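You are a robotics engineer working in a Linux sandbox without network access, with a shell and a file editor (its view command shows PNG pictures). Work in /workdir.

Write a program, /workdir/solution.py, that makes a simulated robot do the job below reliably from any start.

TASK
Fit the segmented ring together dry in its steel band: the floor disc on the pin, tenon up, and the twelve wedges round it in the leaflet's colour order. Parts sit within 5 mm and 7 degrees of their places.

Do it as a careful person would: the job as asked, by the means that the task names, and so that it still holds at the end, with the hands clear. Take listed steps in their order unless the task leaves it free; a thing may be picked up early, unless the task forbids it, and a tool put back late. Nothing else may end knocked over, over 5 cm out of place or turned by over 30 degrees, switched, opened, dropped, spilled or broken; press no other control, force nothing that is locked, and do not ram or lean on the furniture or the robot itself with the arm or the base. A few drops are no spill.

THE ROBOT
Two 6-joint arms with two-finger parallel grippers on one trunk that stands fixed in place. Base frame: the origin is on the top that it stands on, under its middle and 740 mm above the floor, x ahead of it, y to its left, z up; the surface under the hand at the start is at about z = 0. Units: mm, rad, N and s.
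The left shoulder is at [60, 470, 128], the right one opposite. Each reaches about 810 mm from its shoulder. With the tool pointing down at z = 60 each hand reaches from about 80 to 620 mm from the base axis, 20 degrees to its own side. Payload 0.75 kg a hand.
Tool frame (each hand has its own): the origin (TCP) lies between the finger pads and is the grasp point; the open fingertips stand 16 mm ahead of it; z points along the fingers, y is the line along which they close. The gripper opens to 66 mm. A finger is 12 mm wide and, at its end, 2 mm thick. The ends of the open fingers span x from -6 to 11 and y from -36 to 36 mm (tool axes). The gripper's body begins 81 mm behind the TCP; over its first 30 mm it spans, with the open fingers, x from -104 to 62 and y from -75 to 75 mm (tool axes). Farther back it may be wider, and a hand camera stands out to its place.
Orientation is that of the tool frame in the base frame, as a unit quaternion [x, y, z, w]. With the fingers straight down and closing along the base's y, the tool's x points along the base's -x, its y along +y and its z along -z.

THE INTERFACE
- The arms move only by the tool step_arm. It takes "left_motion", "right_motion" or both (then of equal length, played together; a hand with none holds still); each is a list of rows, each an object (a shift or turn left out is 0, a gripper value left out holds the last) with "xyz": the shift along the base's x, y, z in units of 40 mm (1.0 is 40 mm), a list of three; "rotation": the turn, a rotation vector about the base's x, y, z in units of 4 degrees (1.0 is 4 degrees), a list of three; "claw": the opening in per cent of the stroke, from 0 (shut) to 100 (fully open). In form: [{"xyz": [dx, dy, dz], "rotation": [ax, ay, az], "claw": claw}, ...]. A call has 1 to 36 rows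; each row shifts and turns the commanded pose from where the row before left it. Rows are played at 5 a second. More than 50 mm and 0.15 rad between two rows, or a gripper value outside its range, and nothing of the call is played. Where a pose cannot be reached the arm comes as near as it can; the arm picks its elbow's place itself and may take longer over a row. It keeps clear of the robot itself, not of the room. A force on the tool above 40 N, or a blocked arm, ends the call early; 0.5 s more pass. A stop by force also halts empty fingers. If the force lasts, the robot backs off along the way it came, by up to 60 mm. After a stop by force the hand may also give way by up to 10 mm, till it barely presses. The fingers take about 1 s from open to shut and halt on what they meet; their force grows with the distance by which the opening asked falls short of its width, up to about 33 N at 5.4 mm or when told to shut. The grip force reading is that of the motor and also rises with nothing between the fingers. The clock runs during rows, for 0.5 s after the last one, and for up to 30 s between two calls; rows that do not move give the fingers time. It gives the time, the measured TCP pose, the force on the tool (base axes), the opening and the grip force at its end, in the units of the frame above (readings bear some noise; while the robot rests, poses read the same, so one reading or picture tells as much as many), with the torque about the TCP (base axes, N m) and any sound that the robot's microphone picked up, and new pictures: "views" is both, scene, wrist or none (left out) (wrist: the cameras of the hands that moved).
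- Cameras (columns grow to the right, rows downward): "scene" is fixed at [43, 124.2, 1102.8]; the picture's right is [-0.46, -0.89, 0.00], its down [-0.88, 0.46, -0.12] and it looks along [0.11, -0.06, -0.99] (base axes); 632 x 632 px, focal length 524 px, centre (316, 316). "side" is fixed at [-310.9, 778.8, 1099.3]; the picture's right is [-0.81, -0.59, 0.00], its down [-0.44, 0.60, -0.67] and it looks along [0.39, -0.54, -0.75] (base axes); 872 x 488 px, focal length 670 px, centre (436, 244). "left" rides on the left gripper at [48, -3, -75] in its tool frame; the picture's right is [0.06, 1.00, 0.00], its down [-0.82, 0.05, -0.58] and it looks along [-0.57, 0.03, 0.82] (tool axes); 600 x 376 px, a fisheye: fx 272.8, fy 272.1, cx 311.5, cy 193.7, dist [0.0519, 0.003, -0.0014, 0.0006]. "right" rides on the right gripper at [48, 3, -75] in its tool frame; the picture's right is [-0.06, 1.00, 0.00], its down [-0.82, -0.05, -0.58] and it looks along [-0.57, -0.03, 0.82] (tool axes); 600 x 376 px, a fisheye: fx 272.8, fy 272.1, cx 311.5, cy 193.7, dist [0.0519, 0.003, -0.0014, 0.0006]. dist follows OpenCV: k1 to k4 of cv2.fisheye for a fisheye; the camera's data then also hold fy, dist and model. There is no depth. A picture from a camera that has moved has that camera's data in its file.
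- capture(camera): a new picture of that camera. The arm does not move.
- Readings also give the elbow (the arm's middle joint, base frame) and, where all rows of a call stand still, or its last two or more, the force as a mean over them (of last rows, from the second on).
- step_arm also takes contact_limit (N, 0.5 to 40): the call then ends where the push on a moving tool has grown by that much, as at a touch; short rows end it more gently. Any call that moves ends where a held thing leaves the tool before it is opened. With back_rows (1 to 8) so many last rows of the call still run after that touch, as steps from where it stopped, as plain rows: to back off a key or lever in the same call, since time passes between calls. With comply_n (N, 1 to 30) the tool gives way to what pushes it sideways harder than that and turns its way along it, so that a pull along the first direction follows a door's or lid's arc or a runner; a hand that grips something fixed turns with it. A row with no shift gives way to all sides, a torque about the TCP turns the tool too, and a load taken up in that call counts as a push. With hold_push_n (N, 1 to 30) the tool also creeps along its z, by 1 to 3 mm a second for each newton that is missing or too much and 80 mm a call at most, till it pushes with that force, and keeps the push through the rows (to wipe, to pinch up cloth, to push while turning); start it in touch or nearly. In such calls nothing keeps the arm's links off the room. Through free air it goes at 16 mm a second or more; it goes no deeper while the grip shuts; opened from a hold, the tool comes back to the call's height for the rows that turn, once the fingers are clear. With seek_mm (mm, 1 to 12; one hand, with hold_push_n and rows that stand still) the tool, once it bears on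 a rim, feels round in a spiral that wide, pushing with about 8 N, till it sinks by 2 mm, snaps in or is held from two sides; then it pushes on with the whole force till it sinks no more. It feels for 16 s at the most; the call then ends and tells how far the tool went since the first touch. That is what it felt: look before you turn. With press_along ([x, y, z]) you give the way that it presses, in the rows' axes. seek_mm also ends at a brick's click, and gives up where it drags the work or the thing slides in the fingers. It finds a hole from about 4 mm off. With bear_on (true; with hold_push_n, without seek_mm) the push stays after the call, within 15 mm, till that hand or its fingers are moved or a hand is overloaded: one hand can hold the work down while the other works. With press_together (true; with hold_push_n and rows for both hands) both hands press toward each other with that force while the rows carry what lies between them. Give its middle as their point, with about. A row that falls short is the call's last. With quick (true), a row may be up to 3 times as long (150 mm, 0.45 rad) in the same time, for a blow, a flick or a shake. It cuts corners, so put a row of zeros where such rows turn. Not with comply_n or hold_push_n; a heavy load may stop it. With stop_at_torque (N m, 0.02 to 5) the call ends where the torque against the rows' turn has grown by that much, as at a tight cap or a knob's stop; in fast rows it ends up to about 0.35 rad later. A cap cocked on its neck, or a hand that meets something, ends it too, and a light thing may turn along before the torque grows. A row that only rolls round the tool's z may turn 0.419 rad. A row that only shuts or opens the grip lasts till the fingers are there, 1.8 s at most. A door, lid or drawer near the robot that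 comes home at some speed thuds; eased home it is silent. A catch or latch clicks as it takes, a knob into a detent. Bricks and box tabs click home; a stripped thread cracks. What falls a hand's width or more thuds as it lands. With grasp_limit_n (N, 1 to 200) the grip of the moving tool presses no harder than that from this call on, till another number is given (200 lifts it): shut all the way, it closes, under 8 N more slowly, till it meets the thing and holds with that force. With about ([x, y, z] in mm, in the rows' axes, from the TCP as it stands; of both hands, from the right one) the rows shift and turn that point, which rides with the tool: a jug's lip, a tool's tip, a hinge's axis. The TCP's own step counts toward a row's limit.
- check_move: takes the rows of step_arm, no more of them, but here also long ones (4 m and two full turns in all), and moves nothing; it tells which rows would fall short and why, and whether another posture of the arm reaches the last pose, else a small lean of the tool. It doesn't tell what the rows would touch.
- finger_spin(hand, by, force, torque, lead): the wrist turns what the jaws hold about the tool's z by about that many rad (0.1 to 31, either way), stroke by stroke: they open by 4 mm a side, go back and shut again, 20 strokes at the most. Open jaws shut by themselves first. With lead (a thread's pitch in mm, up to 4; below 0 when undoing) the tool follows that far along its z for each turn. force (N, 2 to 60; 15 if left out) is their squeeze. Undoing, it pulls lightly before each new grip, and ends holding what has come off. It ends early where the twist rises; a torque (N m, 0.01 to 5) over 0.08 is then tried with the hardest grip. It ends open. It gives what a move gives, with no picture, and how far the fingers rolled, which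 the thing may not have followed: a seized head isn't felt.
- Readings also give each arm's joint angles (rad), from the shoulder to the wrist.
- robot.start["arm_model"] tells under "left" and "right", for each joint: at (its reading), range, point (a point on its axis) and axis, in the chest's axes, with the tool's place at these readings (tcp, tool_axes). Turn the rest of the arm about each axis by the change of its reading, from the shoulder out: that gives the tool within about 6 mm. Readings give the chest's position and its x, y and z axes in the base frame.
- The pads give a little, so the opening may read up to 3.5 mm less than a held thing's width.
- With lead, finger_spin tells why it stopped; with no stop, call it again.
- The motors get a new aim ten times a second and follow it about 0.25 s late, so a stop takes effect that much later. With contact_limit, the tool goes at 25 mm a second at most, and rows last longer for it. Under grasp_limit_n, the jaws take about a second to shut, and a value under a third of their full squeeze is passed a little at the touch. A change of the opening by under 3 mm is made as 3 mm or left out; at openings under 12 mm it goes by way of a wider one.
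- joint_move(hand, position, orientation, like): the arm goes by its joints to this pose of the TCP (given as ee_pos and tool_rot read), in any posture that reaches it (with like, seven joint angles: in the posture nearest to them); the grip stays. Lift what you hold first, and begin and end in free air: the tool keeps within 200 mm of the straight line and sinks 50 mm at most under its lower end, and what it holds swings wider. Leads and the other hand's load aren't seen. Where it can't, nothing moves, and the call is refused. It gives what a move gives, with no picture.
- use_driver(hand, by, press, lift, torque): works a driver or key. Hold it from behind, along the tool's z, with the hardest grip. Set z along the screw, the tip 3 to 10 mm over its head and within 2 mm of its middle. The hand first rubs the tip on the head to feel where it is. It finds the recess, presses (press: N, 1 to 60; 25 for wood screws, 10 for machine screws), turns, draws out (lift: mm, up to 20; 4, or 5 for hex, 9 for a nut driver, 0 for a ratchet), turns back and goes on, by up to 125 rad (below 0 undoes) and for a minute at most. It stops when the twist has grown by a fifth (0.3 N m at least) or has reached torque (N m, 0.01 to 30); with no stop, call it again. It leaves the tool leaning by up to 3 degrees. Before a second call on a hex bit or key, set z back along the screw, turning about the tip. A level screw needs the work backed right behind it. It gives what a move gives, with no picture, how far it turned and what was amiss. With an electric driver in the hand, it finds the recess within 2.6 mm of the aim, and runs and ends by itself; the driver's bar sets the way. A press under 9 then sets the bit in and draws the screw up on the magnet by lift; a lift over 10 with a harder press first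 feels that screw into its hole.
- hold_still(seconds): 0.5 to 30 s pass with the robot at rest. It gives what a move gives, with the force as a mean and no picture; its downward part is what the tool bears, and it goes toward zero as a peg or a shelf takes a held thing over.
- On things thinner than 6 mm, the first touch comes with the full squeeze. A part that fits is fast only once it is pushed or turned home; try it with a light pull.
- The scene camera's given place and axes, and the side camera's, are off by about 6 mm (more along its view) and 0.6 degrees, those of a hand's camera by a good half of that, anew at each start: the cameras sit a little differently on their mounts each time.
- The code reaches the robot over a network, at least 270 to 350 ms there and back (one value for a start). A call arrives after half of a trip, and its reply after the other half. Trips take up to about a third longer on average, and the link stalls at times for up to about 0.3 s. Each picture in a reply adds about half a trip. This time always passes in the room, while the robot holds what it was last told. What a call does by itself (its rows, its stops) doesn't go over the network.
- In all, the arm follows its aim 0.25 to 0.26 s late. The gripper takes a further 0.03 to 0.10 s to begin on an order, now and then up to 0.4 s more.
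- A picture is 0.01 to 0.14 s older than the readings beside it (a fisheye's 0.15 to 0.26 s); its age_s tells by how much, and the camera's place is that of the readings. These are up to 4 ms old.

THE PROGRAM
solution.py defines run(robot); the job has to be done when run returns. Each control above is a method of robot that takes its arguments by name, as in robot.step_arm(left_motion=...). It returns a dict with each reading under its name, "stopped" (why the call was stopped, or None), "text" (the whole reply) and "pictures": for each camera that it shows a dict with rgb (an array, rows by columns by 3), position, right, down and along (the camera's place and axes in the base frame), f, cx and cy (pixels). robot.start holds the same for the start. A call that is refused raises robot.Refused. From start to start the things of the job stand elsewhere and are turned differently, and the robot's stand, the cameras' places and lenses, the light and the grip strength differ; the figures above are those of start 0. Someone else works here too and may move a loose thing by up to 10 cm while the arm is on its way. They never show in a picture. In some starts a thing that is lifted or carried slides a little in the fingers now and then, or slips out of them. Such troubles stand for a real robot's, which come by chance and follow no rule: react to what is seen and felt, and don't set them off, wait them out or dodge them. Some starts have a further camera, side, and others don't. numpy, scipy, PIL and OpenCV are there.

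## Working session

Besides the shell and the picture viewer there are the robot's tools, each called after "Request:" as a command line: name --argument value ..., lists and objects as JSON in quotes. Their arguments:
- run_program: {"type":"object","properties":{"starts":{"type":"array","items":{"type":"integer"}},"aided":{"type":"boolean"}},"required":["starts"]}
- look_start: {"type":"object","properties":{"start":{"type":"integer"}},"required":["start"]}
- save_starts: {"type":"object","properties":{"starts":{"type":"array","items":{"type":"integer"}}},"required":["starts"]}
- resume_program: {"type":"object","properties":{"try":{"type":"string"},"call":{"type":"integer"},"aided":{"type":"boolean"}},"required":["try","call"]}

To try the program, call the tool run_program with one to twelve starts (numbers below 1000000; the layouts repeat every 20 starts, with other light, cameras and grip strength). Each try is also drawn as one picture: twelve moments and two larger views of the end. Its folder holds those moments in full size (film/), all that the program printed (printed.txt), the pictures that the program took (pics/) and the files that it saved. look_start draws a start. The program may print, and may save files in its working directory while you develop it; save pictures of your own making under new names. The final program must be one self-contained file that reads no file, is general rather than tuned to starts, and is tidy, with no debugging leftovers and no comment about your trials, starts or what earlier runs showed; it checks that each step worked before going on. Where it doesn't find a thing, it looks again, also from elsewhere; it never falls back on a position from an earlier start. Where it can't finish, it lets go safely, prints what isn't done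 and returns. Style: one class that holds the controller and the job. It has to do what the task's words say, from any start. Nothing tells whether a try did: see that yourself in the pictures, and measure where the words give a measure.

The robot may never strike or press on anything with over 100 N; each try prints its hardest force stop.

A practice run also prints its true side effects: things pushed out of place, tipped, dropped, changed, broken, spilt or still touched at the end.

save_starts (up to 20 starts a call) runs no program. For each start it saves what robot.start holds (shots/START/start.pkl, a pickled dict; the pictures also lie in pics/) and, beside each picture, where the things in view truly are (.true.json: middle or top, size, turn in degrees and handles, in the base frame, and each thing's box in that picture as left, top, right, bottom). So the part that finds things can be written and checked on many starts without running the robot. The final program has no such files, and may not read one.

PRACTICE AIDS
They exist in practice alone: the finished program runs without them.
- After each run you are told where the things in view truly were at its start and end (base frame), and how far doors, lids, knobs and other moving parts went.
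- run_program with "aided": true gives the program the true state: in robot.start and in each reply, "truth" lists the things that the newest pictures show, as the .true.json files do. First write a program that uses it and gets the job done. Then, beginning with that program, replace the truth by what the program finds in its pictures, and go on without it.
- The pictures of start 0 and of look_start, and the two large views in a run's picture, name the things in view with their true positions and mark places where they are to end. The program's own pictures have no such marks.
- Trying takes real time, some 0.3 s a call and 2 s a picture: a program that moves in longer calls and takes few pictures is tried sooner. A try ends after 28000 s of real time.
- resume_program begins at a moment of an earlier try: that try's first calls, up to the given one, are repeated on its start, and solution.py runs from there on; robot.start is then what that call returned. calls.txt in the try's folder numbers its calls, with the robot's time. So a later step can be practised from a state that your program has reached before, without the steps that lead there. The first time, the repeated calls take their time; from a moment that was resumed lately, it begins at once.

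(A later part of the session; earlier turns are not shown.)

Request:
run_program --starts '[61,65,67,70,71,72,73,74]'

```text
start 61: the program ran to its end; ended at 1297 s after 366 calls; force stops 0; side effects: none; picture: runs/023_start61/film.png
truly, at the start (base frame, mm): walnut floor disc middle [549.0, 133.0, 12.0], turned 60.0 degrees; maple wedge middle [323.0, -351.0, 12.0], turned -162.0 degrees; padauk wedge middle [235.0, -461.0, 12.0], turned 143.0 degrees; walnut wedge middle [181.0, -112.0, 12.0], turned -7.0 degrees; maple wedge middle [458.0, -410.0, 12.0], turned -111.0 degrees; padauk wedge middle [462.0, -317.0, 12.0], turned -98.0 degrees; walnut wedge middle [167.0, -213.0, 12.0], turned 96.0 degrees; maple wedge middle [357.0, -458.0, 12.0], turned 114.0 degrees; maple wedge middle [427.0, -488.0, 12.0], turned 47.0 degrees; walnut wedge middle [281.0, 198.0, 12.0], turned 122.0 degrees; maple wedge middle [359.0, 45.0, 12.0], turned -162.0 degrees; maple wedge middle [220.0, 124.0, 12.0], turned 165.0 degrees; padauk wedge middle [487.0, -32.0, 12.0], turned -173.0 degrees; small plywood quarter middle [291.0, 350.0, 6.0], turned -90.0 degrees; small plywood quarter middle [396.0, 350.0, 6.0], turned -90.0 degrees; leaflet middle [641.0, -235.0, 133.0], turned -87.0 degrees
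truly, at the end (base frame, mm): walnut floor disc middle [358.0, -180.0, 30.0], turned 86.0 degrees; maple wedge middle [441.0, -180.0, 30.0], turned -89.0 degrees; padauk wedge middle [235.0, -461.0, 12.0], turned 143.0 degrees; walnut wedge middle [181.0, -112.0, 12.0], turned -7.0 degrees; maple wedge middle [458.0, -410.0, 12.0], turned -111.0 degrees; padauk wedge middle [358.0, -99.0, 30.0], turned 1.0 degrees; walnut wedge middle [429.0, -139.0, 30.0], turned -59.0 degrees; maple wedge middle [357.0, -458.0, 12.0], turned 114.0 degrees; maple wedge middle [427.0, -488.0, 12.0], turned 47.0 degrees; walnut wedge middle [281.0, 198.0, 12.0], turned 122.0 degrees; maple wedge middle [316.0, -110.0, 30.0], turned -149.0 degrees; maple wedge middle [399.0, -110.0, 30.0], turned -29.0 degrees; padauk wedge middle [498.0, -24.0, 12.0], turned -173.0 degrees; small plywood quarter middle [291.0, 350.0, 6.0], turned -90.0 degrees; small plywood quarter middle [396.0, 350.0, 6.0], turned -90.0 degrees; small plywood quarter middle [501.0, 340.0, 6.0], turned -90.0 degrees
Not done. Parts that are not in the ring: walnut, maple, padauk, maple, walnut, maple, padauk
placed 6 drops 4 cpu 335

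start 65: the program ran to its end; ended at 977 s after 352 calls; force stops 0; side effects: none; picture: runs/023_start65/film.png
truly, at the start (base frame, mm): walnut floor disc middle [378.0, 338.0, 12.0], turned 167.0 degrees; maple wedge middle [154.0, 93.0, 12.0], turned -158.0 degrees; padauk wedge middle [277.0, -158.0, 12.0], turned 146.0 degrees; walnut wedge middle [425.0, -198.0, 12.0], turned 109.0 degrees; maple wedge middle [258.0, -310.0, 12.0], turned -27.0 degrees; padauk wedge middle [139.0, -281.0, 12.0], turned -136.0 degrees; walnut wedge middle [143.0, -26.0, 12.0], turned 62.0 degrees; maple wedge middle [458.0, -103.0, 12.0], turned 96.0 degrees; maple wedge middle [304.0, -228.0, 12.0], turned -3.0 degrees; walnut wedge middle [345.0, 185.0, 12.0], turned 46.0 degrees; maple wedge middle [178.0, 348.0, 12.0], turned 106.0 degrees; maple wedge middle [27.0, 107.0, 12.0], turned 157.0 degrees; padauk wedge middle [251.0, 326.0, 12.0], turned 44.0 degrees; small plywood quarter middle [346.0, 550.0, 6.0], turned -90.0 degrees; small plywood quarter middle [451.0, 540.0, 6.0], turned -90.0 degrees; leaflet middle [593.0, -40.0, 133.0], turned -90.0 degrees
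truly, at the end (base frame, mm): walnut floor disc middle [308.0, 20.0, 30.0], turned -180.0 degrees; maple wedge middle [268.0, 93.0, 30.0], turned 29.0 degrees; padauk wedge middle [236.0, -19.0, 30.0], turned 119.0 degrees; walnut wedge middle [307.0, -61.0, 30.0], turned 179.0 degrees; maple wedge middle [226.0, 23.0, 30.0], turned 89.0 degrees; padauk wedge middle [379.0, -20.0, 30.0], turned -120.0 degrees; walnut wedge middle [238.0, 64.0, 30.0], turned 59.0 degrees; maple wedge middle [266.0, -50.0, 30.0], turned 149.0 degrees; maple wedge middle [348.0, -51.0, 30.0], turned -150.0 degrees; walnut wedge middle [380.0, 61.0, 30.0], turned 120.0 degrees; maple wedge middle [390.0, 20.0, 30.0], turned -90.0 degrees; maple wedge middle [350.0, 91.0, 30.0], turned -30.0 degrees; padauk wedge middle [309.0, 103.0, 30.0], turned -1.0 degrees; small plywood quarter middle [346.0, 550.0, 6.0], turned -90.0 degrees; small plywood quarter middle [241.0, 550.0, 6.0], turned -90.0 degrees; small plywood quarter middle [451.0, 540.0, 6.0], turned -90.0 degrees
The ring is fitted.
placed 13 drops 4 cpu 130

start 67: the program ran to its end; ended at 894 s after 346 calls; force stops 0; side effects: none; picture: runs/023_start67/film.png
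truly, at the start (base frame, mm): walnut floor disc middle [494.0, 297.0, 12.0], turned -22.0 degrees; maple wedge middle [137.0, -46.0, 12.0], turned -174.0 degrees; padauk wedge middle [122.0, -172.0, 12.0], turned 147.0 degrees; walnut wedge middle [501.0, -100.0, 12.0], turned -147.0 degrees; maple wedge middle [399.0, -225.0, 12.0], turned -180.0 degrees; padauk wedge middle [473.0, -232.0, 12.0], turned -32.0 degrees; walnut wedge middle [324.0, -206.0, 12.0], turned 2.0 degrees; maple wedge middle [301.0, -341.0, 12.0], turned -27.0 degrees; maple wedge middle [420.0, -377.0, 12.0], turned 128.0 degrees; walnut wedge middle [370.0, 142.0, 12.0], turned 87.0 degrees; maple wedge middle [351.0, 281.0, 12.0], turned 174.0 degrees; maple wedge middle [491.0, 119.0, 12.0], turned 11.0 degrees; padauk wedge middle [298.0, 123.0, 12.0], turned -118.0 degrees; leaflet middle [643.0, -113.0, 133.0], turned -90.0 degrees; small plywood quarter middle [291.0, 500.0, 6.0], turned -90.0 degrees; small plywood quarter middle [396.0, 500.0, 6.0], turned -90.0 degrees
truly, at the end (base frame, mm): walnut floor disc middle [358.0, -30.0, 30.0], turned 172.0 degrees; maple wedge middle [317.0, 42.0, 30.0], turned 30.0 degrees; padauk wedge middle [286.0, -70.0, 30.0], turned 119.0 degrees; walnut wedge middle [358.0, -112.0, 30.0], turned 179.0 degrees; maple wedge middle [276.0, -29.0, 30.0], turned 90.0 degrees; padauk wedge middle [430.0, -70.0, 30.0], turned -119.0 degrees; walnut wedge middle [287.0, 12.0, 30.0], turned 60.0 degrees; maple wedge middle [315.0, -101.0, 30.0], turned 149.0 degrees; maple wedge middle [441.0, -29.0, 30.0], turned -89.0 degrees; walnut wedge middle [429.0, 12.0, 30.0], turned -60.0 degrees; maple wedge middle [398.0, 42.0, 30.0], turned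 -30.0 degrees; maple wedge middle [400.0, -100.0, 30.0], turned -151.0 degrees; padauk wedge middle [358.0, 53.0, 30.0], turned 0.0 degrees; small plywood quarter middle [291.0, 500.0, 6.0], turned -90.0 degrees; small plywood quarter middle [396.0, 500.0, 6.0], turned -90.0 degrees; small plywood quarter middle [501.0, 490.0, 6.0], turned -90.0 degrees
The ring is fitted.
placed 13 drops 3 cpu 48

start 70: the program ran to its end; ended at 893 s after 359 calls; force stops 0; side effects: none; picture: runs/023_start70/film.png
truly, at the start (base frame, mm): walnut floor disc middle [493.0, 258.0, 12.0], turned 63.0 degrees; maple wedge middle [162.0, 104.0, 12.0], turned 113.0 degrees; padauk wedge middle [144.0, 19.0, 12.0], turned -157.0 degrees; walnut wedge middle [405.0, -216.0, 12.0], turned 107.0 degrees; maple wedge middle [308.0, -245.0, 12.0], turned -112.0 degrees; padauk wedge middle [116.0, -125.0, 12.0], turned 100.0 degrees; walnut wedge middle [213.0, -233.0, 12.0], turned -157.0 degrees; maple wedge middle [429.0, -419.0, 12.0], turned 158.0 degrees; maple wedge middle [270.0, -432.0, 12.0], turned 117.0 degrees; walnut wedge middle [114.0, 201.0, 12.0], turned 108.0 degrees; maple wedge middle [281.0, 242.0, 12.0], turned -152.0 degrees; maple wedge middle [257.0, 379.0, 12.0], turned 126.0 degrees; padauk wedge middle [421.0, 112.0, 12.0], turned 43.0 degrees; leaflet middle [584.0, -69.0, 133.0], turned -89.0 degrees; small plywood quarter middle [346.0, 500.0, 6.0], turned -90.0 degrees; small plywood quarter middle [241.0, 500.0, 6.0], turned -90.0 degrees
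truly, at the end (base frame, mm): walnut floor disc middle [308.0, -30.0, 30.0], turned -157.0 degrees; maple wedge middle [267.0, 41.0, 30.0], turned 30.0 degrees; padauk wedge middle [379.0, -71.0, 30.0], turned -120.0 degrees; walnut wedge middle [380.0, 11.0, 30.0], turned -60.0 degrees; maple wedge middle [266.0, -102.0, 30.0], turned 150.0 degrees; padauk wedge middle [237.0, -72.0, 30.0], turned 120.0 degrees; walnut wedge middle [307.0, -113.0, 30.0], turned 180.0 degrees; maple wedge middle [391.0, -30.0, 30.0], turned -90.0 degrees; maple wedge middle [348.0, -102.0, 30.0], turned -150.0 degrees; walnut wedge middle [237.0, 12.0, 30.0], turned 60.0 degrees; maple wedge middle [227.0, -29.0, 30.0], turned 90.0 degrees; maple wedge middle [349.0, 40.0, 30.0], turned -30.0 degrees; padauk wedge middle [308.0, 52.0, 30.0], turned 0.0 degrees; small plywood quarter middle [346.0, 500.0, 6.0], turned -90.0 degrees; small plywood quarter middle [241.0, 500.0, 6.0], turned -90.0 degrees; small plywood quarter middle [451.0, 490.0, 6.0], turned -90.0 degrees
The ring is fitted.
placed 13 drops 4 cpu 78

start 71: the program ran to its end; ended at 840 s after 332 calls; force stops 0; side effects: none; picture: runs/023_start71/film.png
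truly, at the start (base frame, mm): walnut floor disc middle [353.0, 314.0, 12.0], turned 90.0 degrees; maple wedge middle [243.0, -154.0, 12.0], turned -171.0 degrees; padauk wedge middle [467.0, -329.0, 12.0], turned 171.0 degrees; walnut wedge middle [207.0, -355.0, 12.0], turned 10.0 degrees; maple wedge middle [265.0, -418.0, 12.0], turned -31.0 degrees; padauk wedge middle [121.0, -164.0, 12.0], turned -46.0 degrees; walnut wedge middle [296.0, -230.0, 12.0], turned -33.0 degrees; maple wedge middle [448.0, -195.0, 12.0], turned -155.0 degrees; maple wedge middle [152.0, -257.0, 12.0], turned 104.0 degrees; walnut wedge middle [146.0, 162.0, 12.0], turned 41.0 degrees; maple wedge middle [185.0, 301.0, 12.0], turned -82.0 degrees; maple wedge middle [154.0, -103.0, 12.0], turned 2.0 degrees; padauk wedge middle [337.0, 144.0, 12.0], turned 94.0 degrees; leaflet middle [597.0, -45.0, 133.0], turned -91.0 degrees; small plywood quarter middle [451.0, 490.0, 6.0], turned -90.0 degrees; small plywood quarter middle [346.0, 500.0, 6.0], turned -90.0 degrees
truly, at the end (base frame, mm): walnut floor disc middle [308.0, -30.0, 30.0], turned -81.0 degrees; maple wedge middle [225.0, -29.0, 30.0], turned 90.0 degrees; padauk wedge middle [379.0, -71.0, 30.0], turned -120.0 degrees; walnut wedge middle [306.0, -112.0, 30.0], turned 180.0 degrees; maple wedge middle [265.0, -101.0, 30.0], turned -30.0 degrees; padauk wedge middle [237.0, -70.0, 30.0], turned 120.0 degrees; walnut wedge middle [237.0, 12.0, 30.0], turned 60.0 degrees; maple wedge middle [391.0, -30.0, 30.0], turned -90.0 degrees; maple wedge middle [267.0, 42.0, 30.0], turned 30.0 degrees; walnut wedge middle [380.0, 11.0, 30.0], turned -60.0 degrees; maple wedge middle [348.0, 40.0, 30.0], turned -30.0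 degrees; maple wedge middle [347.0, -101.0, 30.0], turned -150.0 degrees; padauk wedge middle [307.0, 53.0, 30.0], turned 0.0 degrees; small plywood quarter middle [346.0, 500.0, 6.0], turned -90.0 degrees; small plywood quarter middle [241.0, 500.0, 6.0], turned -90.0 degrees; small plywood quarter middle [451.0, 490.0, 6.0], turned -90.0 degrees
The ring is fitted.
placed 13 drops 4 cpu 52

start 72: the program ran to its end; ended at 942 s after 350 calls; force stops 0; side effects: none; picture: runs/023_start72/film.png
truly, at the start (base frame, mm): walnut floor disc middle [353.0, 333.0, 12.0], turned -101.0 degrees; maple wedge middle [116.0, -198.0, 12.0], turned 165.0 degrees; padauk wedge middle [280.0, -94.0, 12.0], turned -74.0 degrees; walnut wedge middle [157.0, -137.0, 12.0], turned 156.0 degrees; maple wedge middle [518.0, -313.0, 12.0], turned 85.0 degrees; padauk wedge middle [324.0, -185.0, 12.0], turned 83.0 degrees; walnut wedge middle [412.0, -211.0, 12.0], turned -137.0 degrees; maple wedge middle [365.0, -91.0, 12.0], turned 7.0 degrees; maple wedge middle [319.0, -332.0, 12.0], turned -141.0 degrees; walnut wedge middle [475.0, -30.0, 12.0], turned 82.0 degrees; maple wedge middle [456.0, 201.0, 12.0], turned -142.0 degrees; maple wedge middle [108.0, 166.0, 12.0], turned -90.0 degrees; padauk wedge middle [183.0, 123.0, 12.0], turned -67.0 degrees; leaflet middle [627.0, 2.0, 133.0], turned -89.0 degrees; small plywood quarter middle [396.0, 600.0, 6.0], turned -90.0 degrees; small plywood quarter middle [291.0, 600.0, 6.0], turned -90.0 degrees
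truly, at the end (base frame, mm): walnut floor disc middle [358.0, 70.0, 30.0], turned 114.0 degrees; maple wedge middle [441.0, 70.0, 30.0], turned -90.0 degrees; padauk wedge middle [286.0, 30.0, 30.0], turned 120.0 degrees; walnut wedge middle [430.0, 111.0, 30.0], turned -60.0 degrees; maple wedge middle [276.0, 71.0, 30.0], turned 90.0 degrees; padauk wedge middle [430.0, 29.0, 30.0], turned -120.0 degrees; walnut wedge middle [359.0, -12.0, 30.0], turned -180.0 degrees; maple wedge middle [400.0, 0.0, 30.0], turned -150.0 degrees; maple wedge middle [316.0, 1.0, 30.0], turned 150.0 degrees; walnut wedge middle [287.0, 112.0, 30.0], turned 60.0 degrees; maple wedge middle [317.0, 142.0, 30.0], turned 30.0 degrees; maple wedge middle [400.0, 141.0, 30.0], turned -30.0 degrees; padauk wedge middle [359.0, 151.0, 30.0], turned 0.0 degrees; small plywood quarter middle [291.0, 600.0, 6.0], turned -90.0 degrees; small plywood quarter middle [396.0, 600.0, 6.0], turned -90.0 degrees; t-nut board middle [338.0, -665.0, 9.0], turned -90.0 degrees
The ring is fitted.
placed 13 drops 4 cpu 96

start 73: the program ran to its end; ended at 861 s after 330 calls; force stops 0; side effects: none; picture: runs/023_start73/film.png
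truly, at the start (base frame, mm): walnut floor disc middle [478.0, 290.0, 12.0], turned -79.0 degrees; maple wedge middle [319.0, -212.0, 12.0], turned 38.0 degrees; padauk wedge middle [463.0, -186.0, 12.0], turned -68.0 degrees; walnut wedge middle [200.0, -163.0, 12.0], turned 150.0 degrees; maple wedge middle [479.0, -396.0, 12.0], turned 96.0 degrees; padauk wedge middle [388.0, -154.0, 12.0], turned -96.0 degrees; walnut wedge middle [405.0, -254.0, 12.0], turned -87.0 degrees; maple wedge middle [461.0, -106.0, 12.0], turned -92.0 degrees; maple wedge middle [238.0, -389.0, 12.0], turned 73.0 degrees; walnut wedge middle [402.0, 89.0, 12.0], turned 100.0 degrees; maple wedge middle [221.0, 121.0, 12.0], turned -156.0 degrees; maple wedge middle [224.0, 302.0, 12.0], turned -37.0 degrees; padauk wedge middle [427.0, 171.0, 12.0], turned 166.0 degrees; leaflet middle [603.0, -134.0, 133.0], turned -90.0 degrees; small plywood quarter middle [346.0, 500.0, 6.0], turned -90.0 degrees; small plywood quarter middle [451.0, 490.0, 6.0], turned -90.0 degrees
truly, at the end (base frame, mm): walnut floor disc middle [308.0, -30.0, 30.0], turned 34.0 degrees; maple wedge middle [226.0, -29.0, 30.0], turned 90.0 degrees; padauk wedge middle [380.0, -72.0, 30.0], turned -120.0 degrees; walnut wedge middle [237.0, 12.0, 30.0], turned 60.0 degrees; maple wedge middle [267.0, -99.0, 30.0], turned 150.0 degrees; padauk wedge middle [237.0, -69.0, 30.0], turned 120.0 degrees; walnut wedge middle [307.0, -113.0, 30.0], turned 179.0 degrees; maple wedge middle [348.0, -101.0, 30.0], turned -150.0 degrees; maple wedge middle [391.0, -31.0, 30.0], turned -90.0 degrees; walnut wedge middle [379.0, 10.0, 30.0], turned -60.0 degrees; maple wedge middle [267.0, 42.0, 30.0], turned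 30.0 degrees; maple wedge middle [350.0, 40.0, 30.0], turned -30.0 degrees; padauk wedge middle [309.0, 52.0, 30.0], turned 0.0 degrees; small plywood quarter middle [241.0, 500.0, 6.0], turned -90.0 degrees; small plywood quarter middle [346.0, 500.0, 6.0], turned -90.0 degrees; small plywood quarter middle [451.0, 490.0, 6.0], turned -90.0 degrees
The ring is fitted.
placed 13 drops 4 cpu 48

start 74: the program ran to its end; ended at 970 s after 382 calls; force stops 0; side effects: none; picture: runs/023_start74/film.png
truly, at the start (base frame, mm): walnut floor disc middle [449.0, 328.0, 12.0], turned 86.0 degrees; maple wedge middle [42.0, -191.0, 12.0], turned -143.0 degrees; padauk wedge middle [39.0, -104.0, 12.0], turned -162.0 degrees; walnut wedge middle [393.0, 120.0, 12.0], turned 122.0 degrees; maple wedge middle [199.0, -379.0, 12.0], turned 56.0 degrees; padauk wedge middle [339.0, -256.0, 12.0], turned 109.0 degrees; walnut wedge middle [489.0, -329.0, 12.0], turned 73.0 degrees; maple wedge middle [217.0, -288.0, 12.0], turned -82.0 degrees; maple wedge middle [328.0, -114.0, 12.0], turned 61.0 degrees; walnut wedge middle [331.0, 228.0, 12.0], turned 37.0 degrees; maple wedge middle [252.0, 178.0, 12.0], turned 166.0 degrees; maple wedge middle [176.0, -177.0, 12.0], turned 49.0 degrees; padauk wedge middle [287.0, 357.0, 12.0], turned -36.0 degrees; leaflet middle [545.0, -42.0, 133.0], turned -91.0 degrees
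truly, at the end (base frame, mm): walnut floor disc middle [258.0, 20.0, 30.0], turned -133.0 degrees; maple wedge middle [175.0, 20.0, 30.0], turned 90.0 degrees; padauk wedge middle [186.0, -21.0, 30.0], turned 120.0 degrees; walnut wedge middle [187.0, 60.0, 30.0], turned 60.0 degrees; maple wedge middle [341.0, 20.0, 30.0], turned -90.0 degrees; padauk wedge middle [329.0, -21.0, 30.0], turned -120.0 degrees; walnut wedge middle [257.0, -63.0, 30.0], turned 179.0 degrees; maple wedge middle [297.0, -51.0, 30.0], turned 30.0 degrees; maple wedge middle [300.0, 91.0, 30.0], turned -30.0 degrees; walnut wedge middle [330.0, 61.0, 30.0], turned -60.0 degrees; maple wedge middle [216.0, -51.0, 30.0], turned -30.0 degrees; maple wedge middle [218.0, 90.0, 30.0], turned 30.0 degrees; padauk wedge middle [259.0, 102.0, 30.0], turned 0.0 degrees; small plywood quarter middle [296.0, 550.0, 6.0], turned -90.0 degrees; small plywood quarter middle [191.0, 550.0, 6.0], turned -90.0 degrees; small plywood quarter middle [401.0, 540.0, 6.0], turned -90.0 degrees
Setback: the left arm stopped: stopped in row 7 (left hand): the held thing left the tool; the commanded pose is now the measured one
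The ring is fitted.
placed 13 drops 4 cpu 78
```

```bash
cd /workdir && ls runs | tail -20 && wc -l src/*.py && grep -n -E "PLAN|TROUBLE|survey|gone|INSPECT|askew|fingers" runs/023_start61/debug.txt | cut -c1-260 | head -150
```

```text
021_start60
021_start62
022_start43
022_start51
022_start61
022_start63
022_start64
022_start65
022_start66
022_start67
022_start68
022_start69
023_start61
023_start65
023_start67
023_start70
023_start71
023_start72
023_start73
023_start74
  399 src/a_geo.py
  334 src/b_vis.py
 1047 src/c_job.py
   63 src/z_debug.py
 1843 total
1:6 fingers 70 0.97 [-0.1 -1.  -4.1]
2:7 fingers 70 0.97 [ 0.  -1.1 -4.2]
25:18 fingers 37 0.51 [-0.1  4.8  3.2]
26:19 fingers 4 0.06 [-0.1  4.8  3.2]
42:30 survey [('d', 536.0, 130.0, 0.9), ('p', 452.0, -319.0, 0.78), ('p', 476.0, -34.0, 0.78), ('w', 157.0, -216.0, 0.76), ('w', 171.0, -115.0, 0.76), ('w', 270.0, 195.0, 0.74), ('m', 349.0, 42.0, 0.73), ('m', 208.0, 120.0, 0.67), ('m', 311.0, -351.0, 0.58)]
43:30 PLAN disc None left 1 16 () [533.3 134.5  27.9] [205.4  -0.   27.9]
52:44 PLAN disc disc right 1 0 () [200.9  -0.9  29. ] [ 347.4 -180.5   46.8]
59:56 TROUBLE the right arm stopped: test drop
62:61 survey [('d', 218.0, -23.0, 1.0), ('p', 452.0, -319.0, 0.78), ('p', 476.0, -34.0, 0.78), ('w', 157.0, -216.0, 0.76), ('w', 171.0, -115.0, 0.76), ('w', 270.0, 195.0, 0.74), ('m', 349.0, 42.0, 0.73), ('m', 208.0, 120.0, 0.67), ('m', 311.0, -351.0, 0.58)]
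63:61 PLAN disc disc right 1 8 () [220.3 -26.3  29.1] [ 347.4 -179.    46.3]
70:71 TROUBLE the right arm stopped: test drop
73:76 survey [('d', 333.0, -154.0, 1.0), ('p', 452.0, -319.0, 0.78), ('p', 476.0, -34.0, 0.78), ('w', 157.0, -216.0, 0.76), ('w', 171.0, -115.0, 0.76), ('w', 270.0, 195.0, 0.74), ('m', 349.0, 42.0, 0.73), ('m', 208.0, 120.0, 0.67), ('m', 311.0, -351.0, 0.58)]
74:76 PLAN disc disc right 1 -8 () [ 332.7 -152.1   50.5] [ 347.4 -182.1   47. ]
95:88 PLAN 0 0 right -1 16 () [343.9  40.4  27.9] [ 429.5 -187.7   45.7]
102:98 TROUBLE the right arm stopped: test drop
105:100  askew 0.74 68 0.9 [456.1 -80.9  12.4] 86
106:103 survey [('p', 452.0, -319.0, 0.78), ('p', 476.0, -34.0, 0.78), ('w', 157.0, -216.0, 0.76), ('w', 171.0, -115.0, 0.76), ('w', 270.0, 195.0, 0.74), ('m', 456.0, -81.0, 1.0), ('m', 208.0, 120.0, 0.67), ('m', 311.0, -351.0, 0.58)]
107:103 PLAN 0 0 right 1 0 () [ 313.6 -350.1   29. ] [ 429.4 -179.8   46.8]
130:117 PLAN 1 1 right -1 0 () [ 156.6 -213.7   29. ] [ 419.4 -143.5   46.8]
155:131 PLAN 2 2 left -1 -32 () [211.6 119.6  28.7] [ 384.6 -109.8   46.5]
183:148 PLAN 3 3 right -1 0 () [ 452.1 -321.4   29. ] [ 349.2 -101.    46.8]
190:160 TROUBLE the right arm stopped: test drop
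193:165 survey [('p', 365.0, -140.0, 1.0), ('p', 476.0, -34.0, 0.78), ('w', 171.0, -115.0, 0.76), ('w', 270.0, 195.0, 0.74), ('m', 456.0, -81.0, 1.0)]
194:165 PLAN 3 None right -1 0 (1,) [ 365.9 -137.7   53.7] False
203:178 PLAN 3 3 right 1 0 () [357.8 -19.2  29.2] [ 344.2 -101.    46.8]
232:191 PLAN 4 None right 1 -8 (2,) [455.9 -79.3  29.6] False
235:193  askew 0.75 76 0.9 [455.4 -79.3  12.2] 89
244:205 PLAN 4 None right 1 32 (1,) [384.4 -27.3  29.5] False
254:218 PLAN 4 4 right 1 0 () [378.8 -19.2  29.2] [ 303.7 -113.6   46.8]
285:232 PLAN 5 5 left -1 32 () [266.1 202.5  26. ] [ 280.  -135.7   43.8]
288:237  askew 0.82 50 0.58 [261.3 196.   26.5] 79
290:237  askew 0.82 44 0.48 [260.7 196.7  24.9] 78
293:239 PLAN 5 5 left -1 32 () [262.6 202.   25.9] [ 280.  -135.7   43.8]
296:241  askew 0.83 56 0.52 [260.4 197.2  26. ] 82
298:241  askew 0.82 47 0.52 [260.6 197.1  25.9] 82
301:243 PLAN 5 5 left -1 32 () [262.8 202.   25.9] [ 280.  -135.7   43.8]
304:245  askew 0.82 55 0.51 [260.3 197.7  26. ] 82
306:245  askew 0.82 46 0.51 [260.7 197.1  25.6] 81
309:247 PLAN 5 5 left -1 32 () [262.5 202.6  25.7] [ 280.  -135.7   43.8]
312:249  askew 0.82 49 0.48 [260.3 197.4  26. ] 82
314:249  askew 0.82 49 0.48 [259.  200.1  22. ] 79
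317:251 PLAN 5 5 left -1 32 () [262.8 201.9  25.7] [ 280.  -135.7   43.8]
320:253  askew 0.82 50 0.56 [261.8 199.9  19.6] 83
322:253  askew 0.82 48 0.53 [260.3 197.6  26.6] 81
325:255 PLAN 5 5 left -1 32 () [262.9 201.8  25.9] [ 280.  -135.7   43.8]
328:257  askew 0.82 51 0.6 [261.5 196.2  26.7] 80
330:257  askew 0.82 56 0.52 [260.3 197.3  24.8] 81
333:259 PLAN 5 5 left -1 32 () [262.9 202.2  25.6] [ 280.  -135.7   43.8]
336:261  askew 0.82 47 0.52 [260.2 197.5  25.9] 81
338:261  askew 0.82 48 0.53 [260.2 197.5  26. ] 81
341:266 survey [('p', 487.0, -26.0, 0.78), ('w', 171.0, -115.0, 0.76), ('w', 270.0, 196.0, 0.74)]
342:266 PLAN 5 5 left -1 32 () [266.1 203.2  26. ] [ 280.  -135.7   43.8]
345:268  askew 0.82 52 0.61 [261.2 196.   26.6] 79
347:268  askew 0.82 49 0.48 [258.9 199.5  20.9] 75
350:270 PLAN 5 5 left -1 32 () [262.4 201.7  25.2] [ 280.  -135.7   43.8]
353:272  askew 0.82 45 0.49 [260.1 197.4  25.2] 81
355:272  askew 0.82 51 0.5 [258.7 199.8  20.2] 78
358:274 PLAN 5 5 left -1 32 () [263.4 202.4  25.5] [ 280.  -135.7   43.8]
361:276  askew 0.82 48 0.46 [258.7 200.6  21.7] 77
363:276  askew 0.82 48 0.46 [258.7 200.6  21.6] 77
366:278 PLAN 5 5 left -1 32 () [262.7 202.2  26. ] [ 280.  -135.7   43.8]
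369:280  askew 0.82 48 0.54 [260.6 197.3  26.7] 81
371:280  askew 0.82 48 0.54 [260.6 197.3  26.7] 81
374:282 PLAN 5 5 left -1 32 () [262.8 202.1  25.9] [ 280.  -135.7   43.8]
377:284  askew 0.82 49 0.55 [260.2 197.6  26.2] 81
379:284  askew 0.82 50 0.56 [260.3 197.5  25.9] 81
382:286 PLAN 5 5 left -1 32 () [262.6 202.1  25.8] [ 280.  -135.7   43.8]
385:288  askew 0.82 49 0.48 [262.6 199.1  20.8] 87
387:288  askew 0.82 49 0.48 [258.8 200.1  21.3] 77
390:290 PLAN 5 5 left -1 32 () [262.8 202.2  25.6] [ 280.  -135.7   43.8]
393:292  askew 0.82 54 0.5 [260.1 197.9  25.6] 82
395:292  askew 0.82 48 0.53 [260.5 197.5  25.7] 81
398:294 PLAN 5 5 left -1 32 () [262.8 202.2  25.5] [ 280.  -135.7   43.8]
401:296  askew 0.82 48 0.53 [260.3 197.6  25.2] 81
403:296  askew 0.82 49 0.55 [260.3 197.6  25.3] 81
406:301 survey [('p', 487.0, -26.0, 0.78), ('w', 171.0, -115.0, 0.75), ('w', 269.0, 196.0, 0.74)]
407:301 PLAN 5 5 left -1 32 () [265.1 203.3  26. ] [ 280.  -135.7   43.8]
410:303  askew 0.82 51 0.6 [261.3 196.3  26.9] 80
412:303  askew 0.82 54 0.52 [259.3 198.1  23.3] 80
415:305 PLAN 5 5 left -1 32 () [263.1 202.2  25.9] [ 280.  -135.7   43.8]
418:307  askew 0.82 45 0.49 [259.3 198.9  18.4] 76
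420:307  askew 0.82 53 0.48 [258.2 199.2  22.1] 82
423:309 PLAN 5 5 left -1 32 () [262.6 201.5  25.6] [ 280.  -135.7   43.8]
426:311  askew 0.82 43 0.47 [261.4 200.9  21.8] 83
428:311  askew 0.81 45 0.49 [260.3 197.5  25.6] 81
431:313 PLAN 5 5 left -1 32 () [262.7 202.2  25.4] [ 280.  -135.7   43.8]
434:315  askew 0.82 53 0.49 [260.8 196.7  24.9] 83
436:315  askew 0.82 53 0.48 [258.7 199.4  22.3] 83
439:317 PLAN 5 5 left -1 32 () [262.7 202.2  25.6] [ 280.  -135.7   43.8]
442:319  askew 0.82 52 0.47 [257.8 200.4  23.8] 82
444:319  askew 0.82 51 0.5 [259.1 199.4  18.5] 77
447:321 PLAN 5 5 left -1 32 () [262.7 202.   25.6] [ 280.  -135.7   43.8]
450:323  askew 0.82 54 0.5 [261.  196.5  24.9] 83
452:323  askew 0.82 53 0.49 [261.  196.5  25. ] 83
455:325 PLAN 5 5 left -1 32 () [262.9 202.3  25.6] [ 280.  -135.7   43.8]
458:327  askew 0.82 50 0.49 [259.5 199.3  19.1] 76
460:327  askew 0.82 52 0.59 [260.5 197.2  25.5] 81
463:329 PLAN 5 5 left -1 32 () [262.7 202.4  25.7] [ 280.  -135.7   43.8]
466:331  askew 0.82 45 0.49 [260.4 197.8  26. ] 81
468:331  askew 0.82 50 0.49 [259.1 200.4  20.4] 77
471:336 survey [('p', 487.0, -26.0, 0.78), ('w', 171.0, -115.0, 0.75), ('w', 270.0, 196.0, 0.74)]
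472:336 PLAN 5 5 left -1 32 () [266.1 203.4  26. ] [ 280.  -135.7   43.8]
475:338  askew 0.81 51 0.6 [261.6 196.   25.9] 79
477:338  askew 0.82 53 0.49 [259.5 197.9  22.4] 79
480:340 PLAN 5 5 left -1 32 () [262.6 201.8  25.3] [ 280.  -135.7   43.8]
483:342  askew 0.82 51 0.5 [259.5 199.1  18. ] 76
485:342  askew 0.82 51 0.5 [259.4 199.3  18.5] 76
488:344 PLAN 5 5 left -1 32 () [262.9 201.7  25.5] [ 280.  -135.7   43.8]
491:346  askew 0.82 54 0.5 [260.3 197.5  26.1] 81
493:346  askew 0.82 53 0.52 [259.5 198.9  17.8] 76
496:348 PLAN 5 5 left -1 32 () [262.6 202.1  25.8] [ 280.  -135.7   43.8]
499:350  askew 0.82 48 0.54 [260.4 197.1  25.5] 81
501:350  askew 0.82 47 0.52 [260.2 197.4  25.6] 81
504:352 PLAN 5 5 left -1 32 () [262.5 202.4  25.5] [ 280.  -135.7   43.8]
507:354  askew 0.82 50 0.49 [261.9 195.   17.4] 76
509:354  askew 0.82 51 0.49 [261.  200.4  20.9] 90
512:356 PLAN 5 5 left -1 32 () [262.7 201.9  25.4] [ 280.  -135.7   43.8]
515:358  askew 0.82 53 0.49 [260.2 197.5  25.4] 82
517:358  askew 0.82 48 0.54 [260.5 197.8  26.1] 81
520:360 PLAN 5 5 left -1 32 () [262.4 202.3  25.6] [ 280.  -135.7   43.8]
523:362  askew 0.82 53 0.49 [260.5 196.8  24.5] 83
525:362  askew 0.82 45 0.49 [260.7 197.   25.9] 82
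```

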